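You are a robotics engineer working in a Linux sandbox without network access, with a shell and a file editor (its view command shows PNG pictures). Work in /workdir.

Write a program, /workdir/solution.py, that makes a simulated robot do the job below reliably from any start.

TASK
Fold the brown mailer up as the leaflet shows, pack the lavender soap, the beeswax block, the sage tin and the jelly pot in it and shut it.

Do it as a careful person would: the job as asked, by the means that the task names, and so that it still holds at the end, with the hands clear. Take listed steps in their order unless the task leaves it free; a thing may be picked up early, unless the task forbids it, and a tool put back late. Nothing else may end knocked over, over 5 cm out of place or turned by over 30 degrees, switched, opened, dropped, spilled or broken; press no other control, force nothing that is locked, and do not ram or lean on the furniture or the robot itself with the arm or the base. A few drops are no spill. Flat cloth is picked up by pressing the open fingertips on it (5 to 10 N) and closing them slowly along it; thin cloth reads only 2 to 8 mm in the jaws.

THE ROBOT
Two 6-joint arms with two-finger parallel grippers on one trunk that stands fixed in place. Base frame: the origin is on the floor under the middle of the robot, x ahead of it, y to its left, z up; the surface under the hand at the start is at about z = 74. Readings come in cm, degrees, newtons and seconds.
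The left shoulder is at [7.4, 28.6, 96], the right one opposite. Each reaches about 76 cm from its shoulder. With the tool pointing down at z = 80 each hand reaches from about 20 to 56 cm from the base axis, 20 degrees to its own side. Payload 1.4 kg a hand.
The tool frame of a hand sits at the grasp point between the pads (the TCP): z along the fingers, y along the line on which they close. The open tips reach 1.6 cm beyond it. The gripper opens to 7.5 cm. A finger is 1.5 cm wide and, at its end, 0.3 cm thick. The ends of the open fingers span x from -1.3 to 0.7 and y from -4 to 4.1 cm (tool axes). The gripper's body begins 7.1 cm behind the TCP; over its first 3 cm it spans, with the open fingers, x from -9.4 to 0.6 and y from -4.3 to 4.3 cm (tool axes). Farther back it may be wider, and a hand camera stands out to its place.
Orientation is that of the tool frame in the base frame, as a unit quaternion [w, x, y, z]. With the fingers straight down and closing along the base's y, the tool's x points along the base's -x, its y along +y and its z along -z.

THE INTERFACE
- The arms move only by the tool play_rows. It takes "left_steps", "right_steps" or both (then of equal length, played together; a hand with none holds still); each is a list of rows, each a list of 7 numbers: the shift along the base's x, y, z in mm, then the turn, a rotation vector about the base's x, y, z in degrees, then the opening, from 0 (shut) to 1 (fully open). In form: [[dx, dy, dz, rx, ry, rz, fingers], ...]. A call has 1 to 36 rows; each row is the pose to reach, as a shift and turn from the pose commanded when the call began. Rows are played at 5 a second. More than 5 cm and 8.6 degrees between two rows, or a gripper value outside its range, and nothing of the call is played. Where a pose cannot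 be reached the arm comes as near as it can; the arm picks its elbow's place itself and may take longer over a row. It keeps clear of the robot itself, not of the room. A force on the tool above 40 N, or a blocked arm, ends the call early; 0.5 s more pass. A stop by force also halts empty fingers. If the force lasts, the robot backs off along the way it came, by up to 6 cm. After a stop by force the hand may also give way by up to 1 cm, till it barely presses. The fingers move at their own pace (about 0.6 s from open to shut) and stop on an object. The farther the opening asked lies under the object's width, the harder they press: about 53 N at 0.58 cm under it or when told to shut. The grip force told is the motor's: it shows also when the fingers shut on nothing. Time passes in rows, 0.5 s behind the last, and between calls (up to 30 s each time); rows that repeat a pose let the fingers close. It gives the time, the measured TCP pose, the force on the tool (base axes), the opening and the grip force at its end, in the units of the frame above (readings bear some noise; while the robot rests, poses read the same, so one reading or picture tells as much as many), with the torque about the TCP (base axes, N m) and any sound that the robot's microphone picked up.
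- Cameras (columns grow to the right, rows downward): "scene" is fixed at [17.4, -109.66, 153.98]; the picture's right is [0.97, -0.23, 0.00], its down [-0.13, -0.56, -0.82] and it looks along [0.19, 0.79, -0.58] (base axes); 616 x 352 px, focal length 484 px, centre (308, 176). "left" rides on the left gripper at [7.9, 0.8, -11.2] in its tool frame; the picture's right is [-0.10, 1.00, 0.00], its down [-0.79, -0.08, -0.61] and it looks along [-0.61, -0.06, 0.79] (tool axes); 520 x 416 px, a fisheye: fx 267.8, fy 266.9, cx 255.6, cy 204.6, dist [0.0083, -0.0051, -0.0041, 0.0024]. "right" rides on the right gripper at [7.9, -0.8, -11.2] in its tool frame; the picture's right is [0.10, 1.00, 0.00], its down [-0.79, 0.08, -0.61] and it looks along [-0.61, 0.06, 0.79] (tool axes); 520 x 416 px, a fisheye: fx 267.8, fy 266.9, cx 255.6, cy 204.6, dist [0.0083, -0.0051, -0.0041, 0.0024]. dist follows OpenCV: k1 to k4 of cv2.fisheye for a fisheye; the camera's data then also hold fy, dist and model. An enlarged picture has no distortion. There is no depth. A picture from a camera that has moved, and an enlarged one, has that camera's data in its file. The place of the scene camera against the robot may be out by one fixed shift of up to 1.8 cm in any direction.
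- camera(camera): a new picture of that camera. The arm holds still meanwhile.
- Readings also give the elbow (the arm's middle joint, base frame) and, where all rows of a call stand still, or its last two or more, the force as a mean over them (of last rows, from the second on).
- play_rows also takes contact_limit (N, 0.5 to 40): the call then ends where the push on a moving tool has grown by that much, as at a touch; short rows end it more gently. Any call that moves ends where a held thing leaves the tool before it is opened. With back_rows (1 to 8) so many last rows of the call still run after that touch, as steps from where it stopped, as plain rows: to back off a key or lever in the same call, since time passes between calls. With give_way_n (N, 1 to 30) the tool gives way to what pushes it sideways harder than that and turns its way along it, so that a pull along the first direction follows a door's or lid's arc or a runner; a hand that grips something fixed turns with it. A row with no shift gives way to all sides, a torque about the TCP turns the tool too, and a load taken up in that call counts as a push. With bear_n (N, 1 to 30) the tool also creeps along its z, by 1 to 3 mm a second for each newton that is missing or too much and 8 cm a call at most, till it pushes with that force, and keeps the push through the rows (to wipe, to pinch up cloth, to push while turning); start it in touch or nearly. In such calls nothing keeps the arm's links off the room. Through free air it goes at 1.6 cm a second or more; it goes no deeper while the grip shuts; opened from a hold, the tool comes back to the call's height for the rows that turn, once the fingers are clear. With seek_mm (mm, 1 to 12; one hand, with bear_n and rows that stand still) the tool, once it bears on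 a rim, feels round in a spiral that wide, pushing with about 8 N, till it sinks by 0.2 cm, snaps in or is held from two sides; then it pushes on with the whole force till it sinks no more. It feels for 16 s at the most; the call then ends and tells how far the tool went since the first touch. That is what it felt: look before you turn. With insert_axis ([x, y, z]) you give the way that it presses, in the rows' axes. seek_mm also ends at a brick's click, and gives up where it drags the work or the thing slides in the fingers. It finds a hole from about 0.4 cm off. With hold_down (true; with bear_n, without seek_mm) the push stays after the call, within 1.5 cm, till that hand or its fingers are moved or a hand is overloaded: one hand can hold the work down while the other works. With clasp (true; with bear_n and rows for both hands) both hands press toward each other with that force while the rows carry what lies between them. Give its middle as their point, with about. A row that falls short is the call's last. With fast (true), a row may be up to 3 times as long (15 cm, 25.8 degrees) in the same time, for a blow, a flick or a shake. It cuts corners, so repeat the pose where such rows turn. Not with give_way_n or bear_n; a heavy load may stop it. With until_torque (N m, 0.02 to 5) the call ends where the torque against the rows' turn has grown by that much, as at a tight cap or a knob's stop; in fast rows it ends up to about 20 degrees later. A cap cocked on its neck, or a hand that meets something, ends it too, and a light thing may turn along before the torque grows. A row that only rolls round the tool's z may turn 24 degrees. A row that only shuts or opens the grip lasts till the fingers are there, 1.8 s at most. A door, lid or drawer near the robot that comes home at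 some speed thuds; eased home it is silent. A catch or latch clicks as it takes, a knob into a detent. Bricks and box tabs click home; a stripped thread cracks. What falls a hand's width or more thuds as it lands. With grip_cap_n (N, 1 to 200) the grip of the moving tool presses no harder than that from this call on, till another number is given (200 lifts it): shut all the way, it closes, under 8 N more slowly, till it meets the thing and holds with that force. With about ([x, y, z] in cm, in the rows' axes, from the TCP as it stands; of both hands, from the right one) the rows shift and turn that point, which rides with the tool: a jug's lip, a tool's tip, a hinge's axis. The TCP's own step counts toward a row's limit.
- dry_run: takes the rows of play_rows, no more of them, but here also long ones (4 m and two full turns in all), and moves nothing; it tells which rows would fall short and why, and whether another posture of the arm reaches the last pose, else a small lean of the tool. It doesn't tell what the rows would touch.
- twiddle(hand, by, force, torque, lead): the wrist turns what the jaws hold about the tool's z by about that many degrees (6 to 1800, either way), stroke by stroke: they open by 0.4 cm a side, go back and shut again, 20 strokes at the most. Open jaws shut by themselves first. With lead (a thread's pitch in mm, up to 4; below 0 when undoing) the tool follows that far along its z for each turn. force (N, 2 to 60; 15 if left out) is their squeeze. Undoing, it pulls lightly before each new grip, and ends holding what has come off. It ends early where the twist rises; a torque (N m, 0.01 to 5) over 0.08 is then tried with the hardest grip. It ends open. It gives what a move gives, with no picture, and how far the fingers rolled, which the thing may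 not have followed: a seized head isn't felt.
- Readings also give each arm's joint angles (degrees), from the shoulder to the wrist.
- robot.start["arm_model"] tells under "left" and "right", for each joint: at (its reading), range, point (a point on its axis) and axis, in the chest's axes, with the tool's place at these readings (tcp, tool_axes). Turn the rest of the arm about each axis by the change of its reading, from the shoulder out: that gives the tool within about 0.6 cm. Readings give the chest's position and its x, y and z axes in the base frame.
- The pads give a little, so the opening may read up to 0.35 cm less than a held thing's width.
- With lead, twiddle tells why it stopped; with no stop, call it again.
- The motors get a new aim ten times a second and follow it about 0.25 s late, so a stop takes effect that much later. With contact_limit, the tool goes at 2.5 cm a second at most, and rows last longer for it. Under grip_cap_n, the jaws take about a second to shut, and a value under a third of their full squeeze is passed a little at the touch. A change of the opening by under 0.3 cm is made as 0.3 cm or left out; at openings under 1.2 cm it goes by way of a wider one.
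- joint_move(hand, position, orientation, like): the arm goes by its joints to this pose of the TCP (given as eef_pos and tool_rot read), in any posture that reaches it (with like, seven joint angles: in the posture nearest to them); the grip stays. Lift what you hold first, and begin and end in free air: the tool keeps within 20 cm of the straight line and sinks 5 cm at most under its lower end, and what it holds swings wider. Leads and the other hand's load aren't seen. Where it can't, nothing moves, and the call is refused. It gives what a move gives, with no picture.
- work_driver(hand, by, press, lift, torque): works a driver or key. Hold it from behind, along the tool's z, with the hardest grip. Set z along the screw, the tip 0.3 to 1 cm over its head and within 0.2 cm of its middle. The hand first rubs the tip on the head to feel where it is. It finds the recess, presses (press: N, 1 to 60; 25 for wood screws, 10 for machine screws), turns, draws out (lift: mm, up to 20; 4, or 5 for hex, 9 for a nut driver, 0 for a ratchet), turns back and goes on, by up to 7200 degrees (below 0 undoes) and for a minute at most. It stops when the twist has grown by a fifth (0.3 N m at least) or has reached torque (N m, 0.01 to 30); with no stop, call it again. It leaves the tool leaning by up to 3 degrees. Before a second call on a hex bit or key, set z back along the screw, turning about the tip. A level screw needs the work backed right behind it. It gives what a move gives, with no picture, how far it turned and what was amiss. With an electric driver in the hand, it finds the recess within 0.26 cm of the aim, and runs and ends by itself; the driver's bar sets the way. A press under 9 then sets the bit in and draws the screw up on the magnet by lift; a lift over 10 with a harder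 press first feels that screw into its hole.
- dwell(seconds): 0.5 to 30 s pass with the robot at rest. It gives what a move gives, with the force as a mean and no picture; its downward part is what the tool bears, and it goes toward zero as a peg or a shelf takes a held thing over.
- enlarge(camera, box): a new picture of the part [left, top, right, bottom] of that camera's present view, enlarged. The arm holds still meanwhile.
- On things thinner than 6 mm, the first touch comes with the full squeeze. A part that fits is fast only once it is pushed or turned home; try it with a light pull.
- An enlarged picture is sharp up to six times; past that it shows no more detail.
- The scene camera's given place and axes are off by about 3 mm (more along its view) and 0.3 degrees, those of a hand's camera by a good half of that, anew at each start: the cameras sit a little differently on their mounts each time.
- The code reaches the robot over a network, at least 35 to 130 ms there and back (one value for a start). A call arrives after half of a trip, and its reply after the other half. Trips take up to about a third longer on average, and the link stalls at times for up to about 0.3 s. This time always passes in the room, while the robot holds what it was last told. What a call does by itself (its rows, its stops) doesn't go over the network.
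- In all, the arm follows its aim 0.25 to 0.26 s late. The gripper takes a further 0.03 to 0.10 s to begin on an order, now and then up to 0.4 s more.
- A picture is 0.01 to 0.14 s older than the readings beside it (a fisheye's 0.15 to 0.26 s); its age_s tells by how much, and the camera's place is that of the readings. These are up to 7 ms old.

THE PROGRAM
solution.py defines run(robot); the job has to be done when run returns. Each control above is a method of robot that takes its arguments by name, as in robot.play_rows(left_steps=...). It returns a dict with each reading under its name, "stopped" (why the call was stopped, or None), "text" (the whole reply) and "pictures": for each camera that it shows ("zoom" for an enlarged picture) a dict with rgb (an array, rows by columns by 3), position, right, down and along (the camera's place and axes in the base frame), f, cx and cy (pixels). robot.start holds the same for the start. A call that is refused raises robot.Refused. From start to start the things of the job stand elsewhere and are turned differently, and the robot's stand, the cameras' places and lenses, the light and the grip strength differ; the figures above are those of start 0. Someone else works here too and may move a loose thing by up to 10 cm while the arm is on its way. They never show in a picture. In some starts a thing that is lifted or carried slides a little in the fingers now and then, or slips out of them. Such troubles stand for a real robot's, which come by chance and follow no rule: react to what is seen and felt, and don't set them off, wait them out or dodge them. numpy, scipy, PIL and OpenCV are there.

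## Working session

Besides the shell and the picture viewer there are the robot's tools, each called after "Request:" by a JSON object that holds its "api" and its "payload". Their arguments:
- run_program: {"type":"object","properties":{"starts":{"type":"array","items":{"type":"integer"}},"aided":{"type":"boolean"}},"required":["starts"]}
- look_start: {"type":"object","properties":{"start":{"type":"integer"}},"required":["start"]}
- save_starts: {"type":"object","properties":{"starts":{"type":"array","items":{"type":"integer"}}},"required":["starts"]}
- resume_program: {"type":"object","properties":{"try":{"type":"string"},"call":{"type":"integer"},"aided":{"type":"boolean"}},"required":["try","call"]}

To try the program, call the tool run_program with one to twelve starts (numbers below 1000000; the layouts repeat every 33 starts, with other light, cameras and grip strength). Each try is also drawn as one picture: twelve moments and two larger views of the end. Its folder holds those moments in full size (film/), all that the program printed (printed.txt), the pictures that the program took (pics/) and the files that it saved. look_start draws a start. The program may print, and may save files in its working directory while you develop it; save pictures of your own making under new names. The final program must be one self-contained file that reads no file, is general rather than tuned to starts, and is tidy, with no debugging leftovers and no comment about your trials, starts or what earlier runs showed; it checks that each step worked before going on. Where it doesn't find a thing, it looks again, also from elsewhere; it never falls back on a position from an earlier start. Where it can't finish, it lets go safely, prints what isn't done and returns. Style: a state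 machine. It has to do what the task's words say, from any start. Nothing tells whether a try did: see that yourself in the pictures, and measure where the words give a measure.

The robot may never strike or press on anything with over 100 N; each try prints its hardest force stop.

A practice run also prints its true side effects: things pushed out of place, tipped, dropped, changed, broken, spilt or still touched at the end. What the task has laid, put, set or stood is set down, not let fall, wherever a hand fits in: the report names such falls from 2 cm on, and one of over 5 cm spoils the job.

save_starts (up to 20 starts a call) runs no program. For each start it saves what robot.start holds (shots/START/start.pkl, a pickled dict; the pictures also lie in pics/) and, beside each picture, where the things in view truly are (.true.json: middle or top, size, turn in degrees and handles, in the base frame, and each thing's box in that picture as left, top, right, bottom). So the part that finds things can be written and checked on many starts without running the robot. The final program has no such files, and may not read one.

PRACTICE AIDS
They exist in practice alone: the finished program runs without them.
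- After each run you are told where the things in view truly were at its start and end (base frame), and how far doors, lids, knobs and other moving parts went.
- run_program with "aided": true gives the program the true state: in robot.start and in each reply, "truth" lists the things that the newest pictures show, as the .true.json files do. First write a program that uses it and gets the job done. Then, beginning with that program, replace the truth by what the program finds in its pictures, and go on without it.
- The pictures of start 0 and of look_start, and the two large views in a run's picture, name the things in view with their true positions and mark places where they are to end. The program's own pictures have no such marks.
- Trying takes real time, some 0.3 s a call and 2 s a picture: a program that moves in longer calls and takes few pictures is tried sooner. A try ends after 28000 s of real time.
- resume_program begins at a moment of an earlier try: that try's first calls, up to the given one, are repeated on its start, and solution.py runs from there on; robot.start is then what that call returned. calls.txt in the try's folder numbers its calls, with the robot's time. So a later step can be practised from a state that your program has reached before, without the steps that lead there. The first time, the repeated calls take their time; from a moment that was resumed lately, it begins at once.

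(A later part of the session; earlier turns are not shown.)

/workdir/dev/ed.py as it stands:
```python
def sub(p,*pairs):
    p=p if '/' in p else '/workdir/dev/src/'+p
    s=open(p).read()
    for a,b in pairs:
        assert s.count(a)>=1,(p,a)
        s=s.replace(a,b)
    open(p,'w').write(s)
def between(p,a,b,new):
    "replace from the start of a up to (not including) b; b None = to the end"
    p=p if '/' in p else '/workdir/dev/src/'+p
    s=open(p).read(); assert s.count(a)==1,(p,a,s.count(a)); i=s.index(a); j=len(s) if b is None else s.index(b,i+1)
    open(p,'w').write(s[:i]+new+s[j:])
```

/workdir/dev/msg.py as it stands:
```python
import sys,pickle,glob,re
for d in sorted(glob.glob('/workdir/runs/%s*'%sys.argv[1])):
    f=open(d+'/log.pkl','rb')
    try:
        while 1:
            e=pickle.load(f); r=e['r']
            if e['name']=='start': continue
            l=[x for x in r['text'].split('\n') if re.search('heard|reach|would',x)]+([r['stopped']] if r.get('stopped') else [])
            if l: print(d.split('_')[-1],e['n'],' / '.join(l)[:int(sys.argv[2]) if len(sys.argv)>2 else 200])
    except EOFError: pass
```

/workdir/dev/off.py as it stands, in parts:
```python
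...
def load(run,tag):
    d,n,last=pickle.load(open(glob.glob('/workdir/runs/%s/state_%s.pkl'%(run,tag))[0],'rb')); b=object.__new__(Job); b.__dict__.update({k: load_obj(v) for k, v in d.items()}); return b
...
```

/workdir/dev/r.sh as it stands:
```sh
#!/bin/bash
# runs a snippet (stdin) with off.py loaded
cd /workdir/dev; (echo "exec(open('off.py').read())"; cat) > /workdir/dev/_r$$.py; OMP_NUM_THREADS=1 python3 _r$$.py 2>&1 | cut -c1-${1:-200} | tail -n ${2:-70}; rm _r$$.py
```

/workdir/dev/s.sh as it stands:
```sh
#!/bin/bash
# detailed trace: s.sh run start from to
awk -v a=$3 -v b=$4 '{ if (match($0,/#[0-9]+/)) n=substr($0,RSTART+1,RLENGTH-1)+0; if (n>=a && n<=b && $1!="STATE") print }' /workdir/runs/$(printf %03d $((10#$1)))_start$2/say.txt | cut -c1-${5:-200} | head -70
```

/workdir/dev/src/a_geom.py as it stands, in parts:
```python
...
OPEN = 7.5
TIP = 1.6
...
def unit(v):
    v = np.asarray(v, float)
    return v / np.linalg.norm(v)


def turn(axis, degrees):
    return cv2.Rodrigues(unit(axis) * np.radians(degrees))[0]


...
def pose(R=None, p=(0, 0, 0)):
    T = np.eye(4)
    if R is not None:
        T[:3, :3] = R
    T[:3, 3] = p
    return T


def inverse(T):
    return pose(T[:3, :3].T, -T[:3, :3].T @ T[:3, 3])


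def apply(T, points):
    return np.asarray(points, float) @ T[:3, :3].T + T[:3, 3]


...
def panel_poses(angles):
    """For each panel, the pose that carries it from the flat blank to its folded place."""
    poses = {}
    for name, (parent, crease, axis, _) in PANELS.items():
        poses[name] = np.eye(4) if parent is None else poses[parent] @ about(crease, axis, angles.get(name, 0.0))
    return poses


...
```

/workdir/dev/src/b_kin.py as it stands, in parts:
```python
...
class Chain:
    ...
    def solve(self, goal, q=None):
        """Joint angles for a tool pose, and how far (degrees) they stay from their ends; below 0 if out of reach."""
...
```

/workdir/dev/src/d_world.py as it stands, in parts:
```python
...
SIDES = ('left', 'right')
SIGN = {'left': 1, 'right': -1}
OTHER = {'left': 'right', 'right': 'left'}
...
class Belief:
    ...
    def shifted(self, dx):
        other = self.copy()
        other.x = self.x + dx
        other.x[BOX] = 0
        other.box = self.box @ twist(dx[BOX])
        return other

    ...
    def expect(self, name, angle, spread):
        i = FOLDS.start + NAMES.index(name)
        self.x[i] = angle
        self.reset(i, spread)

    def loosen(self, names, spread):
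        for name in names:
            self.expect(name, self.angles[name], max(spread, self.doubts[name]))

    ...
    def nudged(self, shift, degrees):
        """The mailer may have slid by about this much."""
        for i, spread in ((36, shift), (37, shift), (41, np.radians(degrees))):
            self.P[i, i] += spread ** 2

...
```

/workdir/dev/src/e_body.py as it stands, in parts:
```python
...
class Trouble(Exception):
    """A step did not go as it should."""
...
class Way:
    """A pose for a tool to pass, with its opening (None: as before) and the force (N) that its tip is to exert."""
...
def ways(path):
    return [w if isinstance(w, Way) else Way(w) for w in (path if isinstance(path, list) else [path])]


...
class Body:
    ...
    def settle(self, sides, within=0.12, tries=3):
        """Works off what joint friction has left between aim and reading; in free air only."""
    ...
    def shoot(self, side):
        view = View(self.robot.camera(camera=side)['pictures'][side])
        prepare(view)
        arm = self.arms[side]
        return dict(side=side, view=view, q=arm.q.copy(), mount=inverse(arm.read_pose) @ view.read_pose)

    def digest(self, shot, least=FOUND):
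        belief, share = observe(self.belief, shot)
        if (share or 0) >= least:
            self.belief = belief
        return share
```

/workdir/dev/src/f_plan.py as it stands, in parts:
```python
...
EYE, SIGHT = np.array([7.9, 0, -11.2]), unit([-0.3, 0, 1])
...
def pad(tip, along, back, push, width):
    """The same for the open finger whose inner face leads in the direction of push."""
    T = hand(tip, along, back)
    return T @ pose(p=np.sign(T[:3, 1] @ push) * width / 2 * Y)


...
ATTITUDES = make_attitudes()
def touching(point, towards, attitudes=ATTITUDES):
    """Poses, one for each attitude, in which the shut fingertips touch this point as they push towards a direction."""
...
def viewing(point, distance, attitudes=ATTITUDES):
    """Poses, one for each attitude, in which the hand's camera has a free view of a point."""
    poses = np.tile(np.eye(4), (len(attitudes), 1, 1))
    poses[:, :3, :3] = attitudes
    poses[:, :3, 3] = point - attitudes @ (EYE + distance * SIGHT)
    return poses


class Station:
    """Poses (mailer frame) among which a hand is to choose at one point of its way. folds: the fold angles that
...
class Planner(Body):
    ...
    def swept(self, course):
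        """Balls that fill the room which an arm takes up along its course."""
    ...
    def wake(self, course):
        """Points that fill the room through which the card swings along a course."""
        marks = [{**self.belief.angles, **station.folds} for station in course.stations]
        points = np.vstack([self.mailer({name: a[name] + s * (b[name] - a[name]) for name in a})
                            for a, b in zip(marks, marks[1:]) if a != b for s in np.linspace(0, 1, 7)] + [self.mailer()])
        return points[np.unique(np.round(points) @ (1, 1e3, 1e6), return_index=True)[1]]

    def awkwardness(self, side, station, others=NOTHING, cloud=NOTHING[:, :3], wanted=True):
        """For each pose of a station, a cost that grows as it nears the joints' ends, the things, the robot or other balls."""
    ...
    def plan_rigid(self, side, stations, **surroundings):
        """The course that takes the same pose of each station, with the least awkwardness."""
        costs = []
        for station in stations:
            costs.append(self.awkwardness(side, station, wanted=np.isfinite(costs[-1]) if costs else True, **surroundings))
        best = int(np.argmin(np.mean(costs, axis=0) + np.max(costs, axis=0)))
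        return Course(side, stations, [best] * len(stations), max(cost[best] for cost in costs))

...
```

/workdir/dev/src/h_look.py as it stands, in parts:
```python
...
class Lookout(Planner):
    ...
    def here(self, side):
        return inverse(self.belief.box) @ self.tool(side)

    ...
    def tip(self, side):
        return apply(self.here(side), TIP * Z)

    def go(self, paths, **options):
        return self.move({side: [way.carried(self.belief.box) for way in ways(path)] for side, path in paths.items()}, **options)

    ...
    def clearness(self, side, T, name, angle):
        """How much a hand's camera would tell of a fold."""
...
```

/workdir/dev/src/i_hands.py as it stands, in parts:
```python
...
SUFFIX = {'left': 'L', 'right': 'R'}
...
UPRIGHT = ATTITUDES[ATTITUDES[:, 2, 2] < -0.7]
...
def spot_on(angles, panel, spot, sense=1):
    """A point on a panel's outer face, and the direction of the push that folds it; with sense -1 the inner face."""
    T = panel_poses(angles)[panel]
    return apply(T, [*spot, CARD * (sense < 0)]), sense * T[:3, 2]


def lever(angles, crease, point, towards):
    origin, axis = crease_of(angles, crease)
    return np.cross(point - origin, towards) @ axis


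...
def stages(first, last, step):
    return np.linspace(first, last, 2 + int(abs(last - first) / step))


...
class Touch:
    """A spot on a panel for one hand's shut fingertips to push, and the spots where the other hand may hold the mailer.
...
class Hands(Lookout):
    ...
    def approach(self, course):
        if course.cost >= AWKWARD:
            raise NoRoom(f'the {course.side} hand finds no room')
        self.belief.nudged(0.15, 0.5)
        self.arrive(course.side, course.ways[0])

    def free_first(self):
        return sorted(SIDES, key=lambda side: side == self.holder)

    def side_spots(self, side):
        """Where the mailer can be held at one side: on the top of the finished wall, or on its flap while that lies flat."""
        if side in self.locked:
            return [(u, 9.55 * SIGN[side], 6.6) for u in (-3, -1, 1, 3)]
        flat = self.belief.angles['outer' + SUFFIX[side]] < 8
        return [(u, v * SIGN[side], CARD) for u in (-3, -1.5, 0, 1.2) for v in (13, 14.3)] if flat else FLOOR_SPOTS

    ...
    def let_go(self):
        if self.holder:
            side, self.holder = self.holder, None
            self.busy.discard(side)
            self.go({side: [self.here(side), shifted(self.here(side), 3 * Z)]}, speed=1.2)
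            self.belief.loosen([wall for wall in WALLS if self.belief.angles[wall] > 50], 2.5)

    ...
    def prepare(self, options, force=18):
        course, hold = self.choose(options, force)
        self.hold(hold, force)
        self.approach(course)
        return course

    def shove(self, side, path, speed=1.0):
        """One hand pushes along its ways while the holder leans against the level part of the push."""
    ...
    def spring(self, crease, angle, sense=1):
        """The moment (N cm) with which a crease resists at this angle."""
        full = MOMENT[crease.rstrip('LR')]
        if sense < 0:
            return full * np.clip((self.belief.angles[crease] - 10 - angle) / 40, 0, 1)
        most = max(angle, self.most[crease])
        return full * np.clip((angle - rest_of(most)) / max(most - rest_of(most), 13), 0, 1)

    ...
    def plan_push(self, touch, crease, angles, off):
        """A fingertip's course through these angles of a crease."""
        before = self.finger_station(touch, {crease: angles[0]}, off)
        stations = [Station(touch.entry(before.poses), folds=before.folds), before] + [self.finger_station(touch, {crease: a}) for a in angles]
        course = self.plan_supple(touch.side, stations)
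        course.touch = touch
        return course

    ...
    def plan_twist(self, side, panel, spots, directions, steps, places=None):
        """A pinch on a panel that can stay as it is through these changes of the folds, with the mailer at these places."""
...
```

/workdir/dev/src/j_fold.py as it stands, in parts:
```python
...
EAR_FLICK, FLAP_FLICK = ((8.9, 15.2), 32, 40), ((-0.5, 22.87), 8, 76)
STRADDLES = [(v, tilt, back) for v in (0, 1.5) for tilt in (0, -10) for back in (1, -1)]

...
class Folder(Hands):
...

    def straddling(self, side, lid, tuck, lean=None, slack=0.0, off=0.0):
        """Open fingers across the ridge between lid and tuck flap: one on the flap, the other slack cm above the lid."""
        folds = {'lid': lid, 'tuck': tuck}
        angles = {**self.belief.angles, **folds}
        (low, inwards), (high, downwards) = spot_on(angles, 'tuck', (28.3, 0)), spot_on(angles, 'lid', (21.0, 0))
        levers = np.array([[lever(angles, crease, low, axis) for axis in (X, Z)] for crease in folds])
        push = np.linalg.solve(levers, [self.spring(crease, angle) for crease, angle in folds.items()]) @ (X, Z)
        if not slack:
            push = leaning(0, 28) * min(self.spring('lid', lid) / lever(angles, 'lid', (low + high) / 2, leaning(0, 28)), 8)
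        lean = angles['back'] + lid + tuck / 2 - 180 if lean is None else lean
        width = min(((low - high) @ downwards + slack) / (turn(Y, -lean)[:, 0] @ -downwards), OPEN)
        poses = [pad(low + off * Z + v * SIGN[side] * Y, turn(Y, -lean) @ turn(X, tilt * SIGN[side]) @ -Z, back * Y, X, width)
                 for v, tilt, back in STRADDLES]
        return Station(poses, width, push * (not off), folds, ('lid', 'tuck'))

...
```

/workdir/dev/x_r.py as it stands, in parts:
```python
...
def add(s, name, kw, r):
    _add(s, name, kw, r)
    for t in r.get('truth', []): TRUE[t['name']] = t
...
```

```bash
cd /workdir/dev
python3 msg.py 088 210 | grep -v click | head -14; cat x_t.py | head -70
```

```text
start10 598 right hand out of reach, approached as far as the arm can: row 3 (row 3: the arm would meet the robot's body; short by 1.2 cm and 0.0 degrees)
start10 634 right hand out of reach, approached as far as the arm can: row 3 (row 3: the arm would meet the robot's body; short by 0.4 cm and 0.0 degrees)
start10 809 stopped in row 5 (left hand): the held thing left the tool; the commanded pose is now the measured one
start10 815 left hand out of reach, approached as far as the arm can: row 3 (row 3: the arm would meet the other arm; short by 1.4 cm and 1.0 degrees)
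start11 735 left hand out of reach, approached as far as the arm can: row 3 (row 3: the arm would meet the other arm; short by 1.2 cm and 1.0 degrees)
start12 480 stopped in row 13 (right hand): the force on the tool passed its limit at 40 N (the readings are from after the stop); the commanded pose is now the measured one
start17 495 right hand out of reach, approached as far as the arm can: row 3 (row 3: the arm would meet the robot's body; short by 0.9 cm and 2.0 degrees)
import inspect, time
def describe(T):
    z = T[:3, 2]; return '(%d %d c%d)' % (np.degrees(np.arctan2(z[0], -z[2])), np.degrees(np.arctan2(z[1], -z[2])), yaw_of(T))
SEEN = {}
def changes(b):
    m, a = truth_of(b.robot.last); out = []
    if m:
        p = (*m['centre'][:2], m['yaw'] + 90, m['tilt'])
        if np.abs(np.subtract(p, SEEN.get('box', (0,) * 4)) * (1, 1, .2, .2)).max() > .25: SEEN['box'] = p; out.append('BOX %.1f %.1f %d t%d' % p)
    for k, v in a.items():
        if abs(v - SEEN.get(k, 0)) > 1.9: SEEN[k] = v; out.append('%s %d' % (k, round(v)))
    for t in b.robot.last.get('truth', []):
        if not t['name'].startswith('brown') and 'centre' in t:
            p = (*t['centre'], t.get('tilt', 0))
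            if np.abs(np.subtract(p, SEEN.get(t['name'], (0,) * 4)) * (1, 1, 1, .1)).max() > .3:
                SEEN[t['name']] = p; out.append('%s %s t%d' % (t['name'].split()[1].upper(), apply(inverse(b.belief.box), t['centre']), p[3]))
    snd = [l[:90] for l in b.robot.last['text'].split('\n') if re.search('sound|heard|reach|would|click', l)]
    return ' '.join(out + snd + ([str(b.robot.last['stopped'])[:90]] if b.robot.last['stopped'] else []))
def caller():
    return '<'.join('%s' % f.function for f in inspect.stack(0)[2:7] if f.function not in ('go', 'shove', 'move', 'w', 'bring', 'prepare', 'approach', '<lambda>', 'watch', 'dev_shove'))[:22]
def traced(cls, name, after):
    f = getattr(cls, name)
    def w(self, *a, **k):
        t = time.process_time(); r = f(self, *a, **k); after(self, r, time.process_time() - t, *a); return r
    setattr(cls, name, w)
def _move(b, r, t, paths):
    Bi = inverse(b.belief.box); s = ''
    for h in paths:
        if h == getattr(b, 'holder', None) and len(paths) > 1: continue
        p = apply(Bi @ b.tool(h), TIP * Z); s += ' %s%s lag%s F%s w%.1f' % (h[0], p, apply(Bi @ b.aimed(h), TIP * Z) - p, np.round(b.arms[h].force).astype(int), b.arms[h].width)
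    say('#%d' % b.robot.n, caller() + re.sub(r' +', ' ', s).replace('[ ', '[').replace(' ]', ']'), '|', changes(b))
def _follow(b, r, t, side, *a):
    c = changes(b)
    if c or not r: say('#%d' % b.robot.n, 'TRAVEL', side, r, c)
def _plan(b, c, t, side, *a):
  if not re.search('plan_setting|overlook|prying', '<'.join(f.function for f in inspect.stack(0)[2:7])): say('   plan', caller(), side[0], '%.1f' % c.cost, '%.0fs' % t, describe(c.ways[0].T), describe(c.ways[-1].T), apply(c.ways[0].T, TIP * Z))
def _route(b, r, t, side, *a):
    if r is None or t > 8: say('   route', side, r is not None, '%.0fs' % t)
traced(Body, 'move', _move); traced(Body, 'follow', _follow); traced(Planner, 'plan_rigid', _plan); traced(Planner, 'plan_supple', _plan); traced(Planner, 'route', _route)
def sync(b, spread=1.5):
    m, a = truth_of(b.robot.last)
    for k, v in a.items(): b.belief.expect(k, v, spread if abs(v) > 1 else .2)
def truth_box(b):
    m, a = truth_of(b.robot.last)
    if m:
        b.belief.box = flat_pose(m['centre'][0], m['centre'][1], m['yaw'] + 90)
        for i, s in ((36, .15), (37, .15), (41, .008)): b.belief.reset(i, s)
    sync(b)
_shove = Hands.shove
def dev_shove(self, side, path, speed=1.0):
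    slow = globals().get('SLOW')
    if not slow: return _shove(self, side, path, speed)
    for way in path:
        _shove(self, side, [way], speed)
        if 'h' in slow: self.robot.camera(camera=side)
        if 'o' in slow: self.robot.camera(camera=OTHER[side])
        if 'LAST' in globals() and self.robot.n > int(LAST): raise Stop()
Hands.shove = dev_shove
```

```bash
cd /workdir/dev; ./s.sh 088 11 716 736 190 | head -40; ./s.sh 088 10 792 817 190 | head -40
```

```text
   #716 look l 0.62 [41.1 -0.1] -3.4 tuck 53~1(52)
#717 let_go<shut_lid r[-3.3 -9. 9.2] lag[0.1 0. 0.2] F[1 1 -1] w0.0 | 
   plan plan_shut<<genexpr><sh l 0.1 0s (20 -10 c86) (0 -10 c90) [ 6.3  1.5 25.9]
   plan plan_shut<<genexpr><sh r 2.4 0s (20 10 c-86) (0 10 c-90) [ 6.3 -1.5 25.9]
   #722 look l 0.79 [41.2 -0.1] -3.4 
   plan plan_shut<shut_lid<shu l 0.1 0s (20 -10 c86) (0 -10 c90) [ 6.2  1.5 25.8]
#723 shut_lid<shut l[6.1 1.5 22.5] lag[0.1 -0.1 0.5] F[4 -2 1] w5.1 | 
#724 shut_lid l[6.3 1.5 21.8] lag[-0.1 0. 0.1] F[2 -2 2] w5.1 | tuck 56 lid 0
#725 shut_lid l[3.4 1.4 20.1] lag[0.1 0.1 0.4] F[3 -3 2] w5.1 | tuck 64 lid 10
#726 shut_lid l[1.7 1.5 18.4] lag[0.4 0. 0.7] F[3 -3 2] w5.4 | tuck 76 lid 18
#727 shut_lid l[1. 1.6 16.9] lag[0.3 -0.1 0.6] F[-1 1 4] w5.7 | tuck 84 lid 24
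#728 shut_lid l[-0.2 1.9 14.8] lag[1. -0.3 1.4] F[-5 0 3] w5.7 | tuck 94 lid 34
#729 shut_lid l[-0.4 1.9 13.7] lag[0.9 -0.4 1.] F[-7 3 4] w5.7 | tuck 102 lid 38
#730 shut_lid l[0.3 2.1 13.] lag[-0.2 -0.6 0.5] F[-5 2 4] w4.5 | BOX 42.9 0.6 -8 t0 SOAP [ 1.4 -5.1  1.5] t0 BLOCK [1.7 0.6 1.3] t0 TIN [0.  5.8 1.5] t0 POT [5.1 4.8 2.2] t0
#731 shut_lid l[0.2 2. 12.8] lag[-0.6 -0.5 0.4] F[-3 0 6] w4.2 | lid 41
#732 shut_lid l[-1.1 2.2 10.8] lag[-0.1 -0.7 1.3] F[1 -3 2] w4.2 | tuck 100 lid 58
#733 shut_lid l[-2.3 2.2 9.7] lag[0.2 -0.7 1.1] F[1 -1 1] w4.1 | tuck 86 lid 66
#734 shut_lid l[-3.2 2.2 8.5] lag[0.6 -0.7 1.2] F[1 -2 2] w4.1 | tuck 75 lid 74
#735 shut_lid l[-3.2 2.3 7.9] lag[0. 0. 0.] F[0 -1 0] w4.1 | BOX 43.2 0.5 -8 t0 lid 77 left hand out of reach, approached as far as the arm can: row 3 (row 3: the arm would meet
#716 shut shut_lid !! #735 Tro the left hand was stopped @ shove<dev_shove<shut_lid | BOX 43.2 0.5 -8 boxerr[-2. -0.6 4.6] back 91 lid 77(b-4) tuck 75(b53) feR 90(b95) POT in[3. 4.3 2.2] err
#735 recover !! #744 Tro not found: the mailer @  | boxerr[-2.1 -0.8 5.6] lid 41(b-4) tuck 59(b53) feR 90(b95)
   #792 look l 0.7 [41.   0.3] -2.9 tuck 50~1(48) topL 88~6(?) innerL 88~6(?) frontearL 92~6(?) backearL 86~6(?) topR 91~6(90) innerR 90~6(89) frontearR 93~6(?) backearR 86~6(90) wingR 96~2(
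#793 let_go<shut_lid r[-1.4 -9.2 9.2] lag[0.1 0. 0.2] F[0 1 -2] w0.0 | 
   plan plan_shut<<genexpr><sh l 0.2 0s (20 -10 c86) (0 -10 c90) [ 5.8  1.5 25.9]
   plan plan_shut<<genexpr><sh r 0.2 0s (20 10 c-86) (0 10 c-90) [ 5.8 -1.5 25.9]
   #798 look l 0.82 [41.1  0.3] -2.6 topL 88~6(?) innerL 88~6(?) frontearL 92~6(?) backearL 86~6(?) topR 91~6(90) innerR 89~6(89) frontearR 93~6(?) backearR 86~6(90)
   plan plan_shut<shut_lid<shu l 0.2 0s (20 -10 c86) (0 -10 c90) [ 5.9  1.5 25.9]
#799 shut_lid<shut l[5.8 1.6 22.4] lag[0.2 -0.2 0.7] F[4 -2 1] w4.9 | 
#800 shut_lid l[6. 1.5 21.7] lag[-0.1 0. 0.2] F[4 -3 2] w4.9 | 
#801 shut_lid l[3.1 1.4 20.] lag[0.3 0.1 0.6] F[4 -2 3] w4.9 | tuck 64 lid 9
#802 shut_lid l[1.8 1.4 18.4] lag[0.4 0.1 0.7] F[4 -2 3] w5.2 | tuck 76 lid 15
#803 shut_lid l[1.4 1.6 17.] lag[0. -0.1 0.7] F[-2 0 5] w5.5 | tuck 89 lid 19
#804 shut_lid l[0.8 1.7 15.7] lag[0.2 -0.2 0.6] F[-2 0 5] w5.8 | tuck 97 lid 24
#805 shut_lid l[0.7 1.7 14.5] lag[0.1 -0.2 0.5] F[-4 2 4] w5.8 | tuck 109 lid 29
#806 shut_lid l[0.4 1.7 13.] lag[0. -0.2 0.7] F[-4 2 4] w4.6 | tuck 123
#807 shut_lid l[1. 1.7 12.5] lag[-1. -0.2 0.8] F[-5 2 2] w4.2 | tuck 133 lid 25
#808 shut_lid l[0.9 1.5 11.5] lag[-1.9 -0. 0.8] F[2 -2 4] w4.3 | tuck 138
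#812 shut_lid l[0.5 1.5 11.3] lag[-2.3 -0. -0.3] F[4 -2 1] w4.0 | BOX 40.0 0.2 -2 t0 lid 21 SOAP [-1.  -5.6  1.5] t0 BLOCK [-1.1 -0.   1.3] t0 TIN [-2.8  5.3  1.5] t0 POT [2.3 4.8 2.2] t0
#813 shut_lid l[-0.6 1.5 10.7] lag[-1.7 0. -0.8] F[4 -1 4] w4.1 | BOX 39.6 0.2 -1 t0 lid 28 TIN [-3.2  5.4  1.5] t0 POT [2.  4.9 2.2] t0
#814 shut_lid l[-1. 1.5 10.1] lag[-1.6 0. -1.2] F[3 -2 3] w4.1 | lid 35
#816 shut_lid l[-1.1 1.6 9.9] lag[-0.2 -0.1 -0.2] F[2 1 0] w4.0 | lid 38 SOAP [-1.4 -5.6  1.5] t0 BLOCK [-1.5  0.1  1.3] t0
#792 shut shut_lid !! #816 Tro the left hand was stopped @ shove<dev_shove<shut_lid | BOX 39.6 0.2 -1 back 91 lid 38(b-1) tuck 139(b50) tL 80(b88) iL 99(b88)
#816 recover !! #827 Tro not found: the mailer @  | BOX 31.5 27.5 61 t17 boxerr[9.6 -27.2 -63.6] lid -17(b-1) tuck 172(b50) tL 80(b88) iL 99(b88) POT in[0.3 5.2 9.8] t17 err[17.4 -25.2 0.] T
```

```bash
cd /workdir/dev
ls -d ../runs/07[0-2]*; ls ../runs/072*/pics | tail -50 | tr '\n' ' ' | cut -c1-900; cat pics.sh mont.py sh.py
```

```text
../runs/070_start0
../runs/071_start0
../runs/072_start15
596_zoom.json 596_zoom.png 599_scene.json 599_scene.png 614_right.json 614_right.png 621_right.json 621_right.png 622_scene.json 622_scene.png 635_right.json 635_right.png 642_right.json 642_right.png 643_scene.json 643_scene.png 658_left.json 658_left.png 664_left.json 664_left.png 667_right.json 667_right.png 676_left.json 676_left.png 691_left.json 691_left.png 713_zoom.json 713_zoom.png 717_zoom.json 717_zoom.png 
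#!/bin/bash
# montage of pictures of the newest run: pics.sh pattern cols scale [tail n]
n=$(ls /workdir/runs | sed 's/_.*//' | sort -n | tail -1)
cd /workdir/dev; python3 mont.py m.png ${2:-3} ${3:-1} $(ls /workdir/runs/${n}_*/pics/*${1}*.png | sort -V | tail -n ${4:-12})
import sys
from PIL import Image
# usage: mont.py out cols scale files...
out,cols,sc=sys.argv[1],int(sys.argv[2]),float(sys.argv[3])
ims=[Image.open(f).convert('RGB') for f in sys.argv[4:]]
ims=[m.resize((int(m.width*sc),int(m.height*sc)),Image.LANCZOS) for m in ims]
W=max(m.width for m in ims);H=max(m.height for m in ims)
o=Image.new('RGB',(W*cols,H*((len(ims)+cols-1)//cols)))
for i,m in enumerate(ims): o.paste(m,((i%cols)*W,(i//cols)*H))
o.save(out)
# sh.py run_start n n n : overlay of the posterior (green) on shots -> m.png
from off import *
import sys
ims=[]
for n in sys.argv[2:]:
    s=load_shot('/workdir/runs/%s/shot_%s.pkl'%(sys.argv[1],n)); B,share=observe(s['belief'],s)
    im=show_look(B,s,1.2); cv2.putText(im,'%s %s'%(n,share and round(share,2)),(5,20),0,.7,(255,0,0),2); ims.append(im)
cols=min(3,len(ims)); ims+=[0*ims[0]]*(-len(ims)%cols)
cv2.imwrite('m.png',np.vstack([np.hstack(ims[i:i+cols]) for i in range(0,len(ims),cols)]))
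```

```bash
cd /workdir/dev; ./r.sh <<'E'
b=load('088_start11',716); b.holder=None
for L,T in ((20,62),(31,62),(31,75),(41,59),(50,62),(10,95)):
    b.belief.expect('lid',L,1); b.belief.expect('tuck',T,1); out=[]
    for side in SIDES:
        s=SIGN[side]; steps=[{'lid':a} for a in stages(L,-25,25)[1:]]+[{'lid':0}]
        c=b.plan_twist(side,'tuck',[(27.6,5.0*s),(27.3,6.2*s)],s*np.arange(180,290,10),steps)
        d=b.plan_twist(side,'wing'+SUFFIX[side],[(20.3,12.4*s),(18,12.4*s)],s*np.arange(180,330,10),steps)
        t=Touch(side,'tuck',(29.2,3*s),[]); t.sense=-1; e=b.plan_push(t,'lid',stages(L+2,-22,20),1.2)
        t=Touch(side,'lid',(21.5,3*s),[]); t.sense=-1; f=b.plan_push(t,'lid',stages(L+2,-22,20),1.2)
        out+=['%.1f'%min(x.cost,99) for x in (c,d,e,f)]
    print(L,T,out)
b=load('088_start11',716); b.holder=None
for lean in (0,-5,-10,-15,-20):
    print(lean,[np.minimum(b.awkwardness(side,b.straddling(side,25,116,lean)),99) for side in SIDES])
for L,T in ((12,70),(22,100),(25,116),(45,116),(65,116)):
    st=b.straddling('left',L,T,3 if L<30 else None); b.belief.expect('lid',L,1); b.belief.expect('tuck',T,1)
    print(L,T,[(round(b.clearness('left',P,'tuck',T)),round(b.clearness('left',P,'lid',L))) for P in st.poses[::2]])
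E
```

```text
20 62 ['1.6', '23.6', '1.2', '3.2', '3.2', '29.5', '1.2', '3.0']
31 62 ['99.0', '33.7', '1.8', '24.9', '99.0', '99.0', '1.9', '27.0']
31 75 ['99.0', '55.8', '3.7', '15.5', '99.0', '56.7', '3.8', '20.7']
41 59 ['99.0', '36.4', '3.9', '10.4', '99.0', '99.0', '3.7', '13.3']
50 62 ['99.0', '99.0', '16.8', '11.4', '99.0', '99.0', '11.7', '12.3']
10 95 ['99.0', '16.8', '2.5', '26.0', '46.7', '14.9', '2.8', '62.5']
0 [array([ 0.5, 99. ,  0.1, 99. ,  0.3, 99. ,  0. , 99. ]), array([99. , 99. , 99. ,  0.5, 99. , 99. , 99. ,  0.3])]
-5 [array([99. , 99. ,  0.2, 99. ,  1.8, 99. ,  0.2, 99. ]), array([99., 99., 99., 99., 99., 99., 99.,  2.])]
-10 [array([99. , 99. ,  1.5, 99. , 99. , 99. ,  0.9, 99. ]), array([99., 99., 99., 99., 99., 99., 99., 99.])]
-15 [array([99., 99., 99., 99., 99., 99., 99.,  2.]), array([99., 99., 99., 99., 99., 99., 99., 99.])]
-20 [array([99., 99., 99., 99., 99., 99., 99., 99.]), array([99., 99., 99., 99., 99., 99., 99., 99.])]
12 70 [(1, 39), (1, 26), (1, 35), (1, 35)]
22 100 [(11, 39), (15, 41), (9, 26), (13, 48)]
25 116 [(11, 32), (12, 31), (9, 22), (11, 40)]
45 116 [(11, 25), (12, 29), (10, 19), (11, 34)]
65 116 [(11, 19), (12, 23), (10, 14), (11, 28)]
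```

```bash
cd /workdir/dev; python3 - <<'E'
from ed import *
between('j_fold.py','    def straddling(self',None,'''    def plan_reopen(self, side):
        def station(lid, force=0.0, off=0.0):
            angles = {**self.belief.angles, 'lid': lid}
            edge = spot_on(angles, 'tuck', (29.85, 2 * SIGN[side]))[0]
            poses = shifted(touching(edge - off * X, X, UPRIGHT), 0 * Z) @ pose(p=1.5 * Z)
            return Station(poses, 0, force * X, {'lid': lid}, ['tuck'], 4 * (UPRIGHT[:, 0, 2] - 0.55) ** 2 + UPRIGHT[:, 0, 0] ** 2)

        lid = self.belief.angles['lid']
        return self.plan_rigid(side, [station(lid, off=2.5)] + [station(a, 2.5) for a in stages(lid, -28, 15)] + [station(5, off=2.5)])

    def reopen(self):
        """Pushes a lid that hangs over the tray back by the edge of its tuck flap; gives the hand that did."""
        course = self.prepare([(partial(self.plan_reopen, side), self.side_spots(OTHER[side])) for side in self.free_first()])
        self.shove(course.side, course.ways[1:-1])
        self.robot.dwell(seconds=10)
        self.shove(course.side, course.ways[-1:])
        self.belief.expect('lid', 0, 9)
        return course.side

    def straddling(self, side, lid, tuck, gape=0.0, bite=BITE):
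        """Open fingers across the ridge between lid and tuck flap: one at a point of the flap, the other gape cm above the lid."""
        folds = {'lid': lid, 'tuck': tuck}
        angles = {**self.belief.angles, **folds}
        low, (high, downwards) = apply(panel_poses(angles)['tuck'], bite), spot_on(angles, 'lid', (20.5, 0))
        levers = np.array([[lever(angles, crease, low, axis) for axis in (X, Z)] for crease in folds])
        push = np.linalg.solve(levers, [self.spring(crease, angle) for crease, angle in folds.items()]) @ (X, Z)
        if gape < 0.5:
            push = 2.6 * downwards + np.interp(lid, (35, 65), (4.5, 3)) * np.cross(downwards, Y)
        lean = max(lid + tuck / 2 - 92, np.interp(tuck, (50, 116), (20, 1)))
        width = min(((low - high) @ downwards + gape) / (turn(Y, -lean)[:, 0] @ -downwards), OPEN)
        poses = [pad(low + v * SIGN[side] * Y, turn(Y, -lean) @ turn(X, tilt * SIGN[side]) @ -Z, back * Y, X, width) for v, tilt, back in STRADDLES]
        return Station(poses, width, push, folds, ('lid', 'tuck'))

    def lid_pressing(self, side, lid, lean, width, force):
        folds = {'lid': lid, 'tuck': 180 - lid}
        high = spot_on({**self.belief.angles, **folds}, 'lid', (20.7, 0))[0]
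        poses = [pad(high + v * SIGN[side] * Y, turn(Y, -lean) @ turn(X, tilt * SIGN[side]) @ -Z, back * Y, -X, width) for v, tilt, back in STRADDLES]
        return Station(poses, width, -force * Z, folds, ('lid', 'tuck'))

    def plan_shut(self, side):
        lid, tuck = self.belief.angles['lid'], self.belief.angles['tuck']
        marks = [(lid + s ** 0.7 * (25 - lid), tuck + s * (114 - tuck), 1.5 - 0.9 * s ** 4) for s in np.linspace(0.2, 1, 5)]
        marks += [(a, 117, 0) for a in (29, 38, 46, 53, 59, 65, 71)]
        before = [self.straddling(side, lid, tuck, 1.5) for _ in range(2)]
        for station, off in zip(before, (4.0, 0.8)):
            station.poses, station.push = shifted(station.poses, off * Z), 0 * Z
        pressing = [self.lid_pressing(side, *mark) for mark in ((77, 14, 5.7, 5), (84, 0, 6.3, 6), (92, 0, 6.3, 9), (72, 0, 6.3, 0))]
        course = self.plan_rigid(side, before + [self.straddling(side, *mark) for mark in marks] + pressing)
        course.marks = marks
        return course

    def post_watcher(self, course):
        """The idle hand goes to where it sees the tuck flap from the front and the side."""
        side = OTHER[course.side]
        sight = unit([0.55, -0.65 * SIGN[side], -0.5])
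        station = Station(viewing(np.array([-3, 2 * SIGN[side], 11]), 29), dislike=8 * (1 - ATTITUDES @ SIGHT @ sight))
        self.approach(self.plan_rigid(side, [station], others=self.swept(course), cloud=self.wake(course)))

    def steer(self, course, lid, tuck, gape):
        """Moves the straddling hand, with the card where it lies on the fingers, towards these folds; the other hand sees what came of it."""
        side, poses = course.side, panel_poses(self.belief.angles)
        low, high = sorted(apply(self.here(side), [(0, s * self.arms[side].width / 2, TIP) for s in (-1, 1)]), key=lambda tip: tip[0])
        bite = np.clip(apply(inverse(poses['tuck']), low), (26.9, 0, -0.6), (28.9, 0, 0.6)) if course.touching else BITE
        if not gape:
            course.lead = poses['lid'][:3, 2] * (poses['lid'][:3, 2] @ course.lead)
            lid = min(lid, np.degrees(np.arccos((bite[0] - 24) / 12)))
            if course.touching == 2:
                gape = np.clip(-apply(inverse(poses['lid']), high)[2] - 0.1, -0.7, 0.4)
            course.touching = 2
        else:
            course.touching = 1
        way = self.straddling(side, lid, tuck, gape, bite).way(course.picks[0])
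        self.shove(side, [Way(shifted(way.T, course.lead), way.grip, way.push)], speed=0.8)
        course.lead = np.clip(course.lead + 0.7 * (apply(way.T, TIP * Z) - self.tip(side)) * (1, 0, 1), -1.8, 1.8)
        self.belief.expect('lid', lid, 7)
        self.belief.expect('tuck', tuck, 9)
        self.belief.nudged(0.5, 1.5)
        self.digest(self.shoot(OTHER[side]))
        self.shoot(side)

    def shut_lid(self):
        """One open hand folds the tuck flap under, leads it in behind the front wall and presses the lid home."""
        self.let_go()
        course = min((self.plan_shut(side) for side in SIDES), key=lambda course: course.cost)
        side = course.side
        self.post_watcher(course)
        self.belief.loosen(['lid', 'tuck'], 2)
        self.approach(course)
        planned, course = course, self.plan_shut(side)
        course.picks, course.lead, course.touching = planned.picks, 0 * Z, 0
        self.go({side: course.stations[1].way(course.picks[0])}, speed=1.2)
        self.settle([side], 0.25, 2)
        self.busy.add(side)
        for lid, tuck, gape in course.marks:
            for _ in range(3):
                self.steer(course, lid, tuck, gape)
                if not 110 < tuck - 0 or lid > 62 or self.belief.angles['tuck'] > 109:
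                    break
            else:
                raise Trouble('the tuck flap does not fold under')
        *pressing, above = [station.way(course.picks[0]) for station in course.stations[-4:]]
        self.shove(side, pressing, speed=0.6)
        self.robot.dwell(seconds=30)
        self.shove(side, [Way(pressing[-1].T), above], speed=0.6)
        self.busy.discard(side)
        self.belief.expect('tuck', 90, 2)
        self.belief.expect('lid', 90, 5)
        self.belief.nudged(1.0, 3)
        return side
''')
sub('j_fold.py',("STRADDLES = [","BITE = np.array([28.5, 0, 0])\nSTRADDLES = ["),("if not 110 < tuck - 0 or lid","if tuck < 110 or lid"),("shifted(touching(edge - off * X, X, UPRIGHT), 0 * Z) @","touching(edge - off * X, X, UPRIGHT) @"))
sub('i_hands.py',("tuck=26","tuck=22"))
E
./s.sh 088 10 140 172 150 | grep -v plan | head -32;  ./s.sh 088 23 208 240 150 | grep -v plan | head -24
```

```text
#140 haul<keep_on_bench<fro r[21.2 -7.6 12.9] lag[0.1 0.1 0.1] F[0 0 1] w0.2 | BOX 43.7 0.2 -3 t0 wingR 2
#141 grip<release<haul r[6.4 -11.1 13.] lag[0.1 0.1 0.1] F[-1 0 1] w2.0 | 
#142 reach_for<release<haul r[6.4 -17.2 16.7] lag[-0.1 0.1 0.6] F[0 0 -1] w2.0 | 
   #143 look r 0.88 [43.4 -0. ] -2.7 
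   #145 look r 0.78 [43.6  0.2] -2.8 back 87~1(86)
   #149 look l 0.91 [43.4  0.3] -2.6 
#150 scoop_front<front_wall l[-12.6 6.2 3.7] lag[0.4 -0.5 0.3] F[-1 0 1] w7.5 | 
   #152 look r 0.78 [43.5  0.3] -3.2 
#153 twist<seize<drape_fron r[6.7 -10.9 11.1] lag[0.1 0.2 0.] F[0 0 1] w3.0 | 
#155 grip<seize<drape_front r[6.8 -10.8 11.] lag[-0.1 0. 0.1] F[-2 0 1] w0.2 | wingR 4
#156 drape_front<scoop_fron r[9. -10.9 17.4] lag[-0.3 0.1 0.3] F[-4 1 -1] w0.2 | BOX 45.0 0.3 -5 t9 wingR 1 back 71
#157 drape_front<scoop_fron l[-6.9 5.9 3.8] lag[0.3 -0.1 0.3] F[-2 2 2] w7.5 | 
#159 drape_front<scoop_fron r[9.1 -10.9 11.] lag[-0.5 0.1 -0.3] F[0 1 2] w0.2 | 
#160 grip<release<drape_fro r[8.9 -11. 10.8] lag[-0.3 0.2 -0.1] F[1 0 1] w2.0 | back 86
#161 reach_for<release<drap r[9.3 -19.7 15.6] lag[-0.1 0.1 -0.2] F[-5 2 0] w2.0 | BOX 45.0 0.2 -8 t9 back 82
#163 scoop_front<front_wall r[0.9 -3.8 1.4] lag[-0.1 -0. -0.8] F[-1 -2 5] w0.0 | BOX 45.2 0.2 -8 t7 front 4
#164 scoop_front<front_wall r[0.8 -3.8 0.4] lag[0. 0. 0.2] F[0 -1 14] w0.0 | BOX 45.3 0.2 -9 t0 front 13
#165 bear_down<scoop_front r[0.2 -4.2 -0.5] lag[0.6 0.4 0.9] F[1 1 29] w0.0 | 
   #166 look l 0.14 [43.5  0.3] -3.2 front 45~12(13) back 87~7(82) wingR 3~7(1)
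   #166 look l 0.06 [43.5  0.3] -3.2 front 45~35(13) back 87~35(82) backearL -10~6(?) wingL 6~6(?) backearR -11~6(-11) wingR 3~35(1)
#167 scoop_front l[-2.2 6.5 5.3] lag[-0.4 -0.2 -0.1] F[-2 1 1] w2.5 | front 0
#169 scoop_front l[-5.4 5.3 8.5] lag[-2.9 1. -3.5] F[0 0 -1] w2.5 | 
#170 reach_for<scoop_front l[-10.7 6.6 8.2] lag[-0.1 -0.3 -0.2] F[0 -2 -3] w2.5 | 
#171 let_go<scoop_front r[-0. -4.4 2.1] lag[0. 0.2 0.4] F[-1 0 -2] w0.0 | 
   #172 look l 0.26 [43.5  0.3] -3.2 front 56~12(0) back 87~35(82) backearL -10~6(?) wingL 6~6(?) backearR -11~6(-11) wingR 3~35(1)
   #172 look l 0.28 [43.5  0.3] -3.2 front 56~35(0) back 87~35(82) backearL -10~6(?) wingL 6~6(?) backearR -11~6(-11) wingR 3~35(1)
   #208 look r 0.88 [43.  -0.3] 0.4 back 84~1(83)
   #212 look l 0.92 [42.9 -0.3] 0.5 
#213 scoop_front<front_wall l[-12.4 6. 3.7] lag[0.1 -0.2 0.1] F[-1 -1 1] w7.5 | 
   #219 look r 0.71 [42.9 -0.1] 0.5 
#220 twist<seize<drape_fron r[6.6 -10.7 10.8] lag[0.2 -0. 0.3] F[1 0 0] w3.1 | 
#224 grip<seize<drape_front r[6.7 -10.7 11.1] lag[0.1 -0. -0.] F[1 -1 0] w0.2 | 
#225 drape_front<scoop_fron r[8. -10.6 18.] lag[0.1 -0.1 0.7] F[2 1 -2] w0.2 | BOX 42.6 -0.4 0 t8 lid 6 back 70
#226 drape_front<scoop_fron l[-6.7 6.1 3.9] lag[0.1 -0.2 0.1] F[-1 2 2] w7.5 | 
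#228 drape_front<scoop_fron r[7.9 -10.6 11.] lag[0.2 -0.1 -0.1] F[-1 0 2] w0.2 | BOX 42.9 -0.3 -1 t12 back 90
#229 grip<release<drape_fro r[7.9 -10.6 11.] lag[0.2 -0.1 -0.1] F[-1 -1 2] w2.0 | back 86
#230 reach_for<release<drap r[8.8 -19.5 15.9] lag[-0.3 0. -0.3] F[-3 2 1] w2.0 | back 80
#233 scoop_front<front_wall r[1.2 -3.5 1.4] lag[-0.4 -0.3 -0.9] F[-1 0 4] w0.0 | BOX 43.2 -0.2 -4 t9 front 3
#234 scoop_front<front_wall r[1.3 -3.4 0.4] lag[-0.5 -0.4 0.1] F[-1 2 12] w0.0 | BOX 43.7 0.0 -7 t0 front 12 back 75
#235 bear_down<scoop_front r[0.7 -3.6 -0.3] lag[0.6 0.2 0.7] F[0 0 29] w0.0 | 
   #236 look l 0.11 [42.9 -0.1] 0.5 front 45~12(12) back 84~7(75) wingR 1~7(0)
   #236 look l 0.09 [42.9 -0.1] 0.5 front 45~35(12) back 84~35(75) lid 6~6(7) wingR 1~35(0)
#237 scoop_front l[-2.1 6.7 5.2] lag[-0.5 -0.4 0.] F[-1 1 2] w2.4 | front 18
#239 scoop_front l[-5.5 5.4 8.2] lag[-2.7 0.9 -3.2] F[1 1 0] w2.4 | 
#240 reach_for<scoop_front l[-10.5 6.6 8.1] lag[-0.3 -0.3 -0.2] F[1 -2 -1] w2.4 | 
```

```bash
cd /workdir/dev; python3 sh.py 088_start23 212 236; cp m.png m1.png; python3 sh.py 088_start10 166 172; python3 mont.py m.png 1 0.8 m1.png m.png; ./s.sh 088 1 150 180 140 | grep -v plan | head -22
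```

```text
   #153 look r 0.95 [43.7  0.5] -3.2 
#154 twist<seize<drape_fron r[5.6 -10.8 10.9] lag[0.1 -0. -0.1] F[-1 0 2] w3.1 | 
#155 grip<seize<drape_front r[5.7 -10.8 10.9] lag[-0. -0. -0.2] F[-1 -1 1] w0.2 | 
#156 drape_front<scoop_fron r[8. -11. 17.1] lag[-0.2 0.2 0.3] F[-4 -1 0] w0.2 | BOX 44.8 0.6 -4 t8 lid 7 back 70
#157 drape_front<scoop_fron l[-6.8 6.1 3.8] lag[0.3 -0.3 0.3] F[-1 1 1] w7.5 | 
#160 drape_front<scoop_fron r[7.9 -11. 11.] lag[-0.2 0.2 -0.2] F[0 0 2] w0.2 | BOX 45.1 0.9 -5 t11
#161 grip<release<drape_fro r[7.9 -11. 10.9] lag[-0.2 0.2 -0.1] F[1 0 0] w2.0 | 
#162 reach_for<release<drap r[7.2 -19.1 16.1] lag[-0. 0.2 0.6] F[0 0 -1] w2.0 | BOX 45.0 0.6 -7 t11 back 82
#163 TRAVEL right True BOX 43.1 11.0 8 t16 wingR 17 lid 13 back 128
#167 scoop_front<front_wall r[1. -3.7 1.6] lag[-0.2 -0.1 -1.1] F[0 -1 5] w0.0 | BOX 43.3 11.3 8 t11 topR 2 front 6 back 133
#168 scoop_front<front_wall r[0.9 -3.8 0.4] lag[-0.1 0. 0.1] F[-1 -1 14] w0.0 | BOX 43.6 11.0 7 t17 topR 11 outerR 3 front 8 innerR 3
#169 bear_down<scoop_front r[0.2 -4.3 -0.5] lag[0.6 0.5 0.9] F[1 0 28] w0.0 | topR 13 innerR 1 backearR -6 lid 11
   #170 look l 0.1 [43.7  0.5] -3.2 front 45~12(9) back 87~7(135) topR 0~0(13) wingR 7~7(15)
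   #170 look l 0.14 [43.7  0.5] -3.2 front 45~35(9) back 87~35(135) lid 8~6(11) backearL -9~6(?) topR 0~0(13) wingR 7~35(15)
#171 scoop_front l[-4.8 8.5 2.6] lag[2.2 -2.2 2.6] F[-7 3 0] w2.5 | BOX 44.4 11.6 4 t12 topR 7 front 42 outerR 5 wingR 12
#173 scoop_front l[-6.4 6.7 6.6] lag[-1.9 -0.4 -1.6] F[1 0 -3] w2.5 | BOX 44.5 10.9 4 t23 front 37 topR 15 outerR 8 backearR -10 wingR 16 ba
#174 reach_for<scoop_front l[-10.5 6.6 8.3] lag[-0.3 -0.3 -0.3] F[1 -2 -1] w2.4 | BOX 44.5 11.9 4 t0 topR 2 outerR 0 backearR -2 wingR 13 fr
#175 let_go<scoop_front r[0. -4. 1.9] lag[0.1 0. 0.4] F[1 0 -1] w0.0 | BOX 43.3 11.8 -3 t0 back 114
   #176 look l 0.24 [43.7  0.5] -3.2 front 56~12(21) back 87~35(114) lid 8~6(10) backearL -9~6(?) wingR 7~35(12)
   #176 look l 0.17 [43.7  0.5] -3.2 front 56~35(21) back 87~35(114) lid 8~6(10) backearL -9~6(?) wingR 7~35(12)
#177 TRAVEL left True BOX 50.3 22.0 -19 t0 wingR 10 back 117 BLOCK [15.2 27.6  1. ] t0 TIN [10.9 46.6  1.2] t0
   #178 look l 0.12 [43.7  0.5] -3.2 front 56~35(20) back 87~35(117) lid 8~6(13) backearL -9~6(?) wingR 7~35(10)
```

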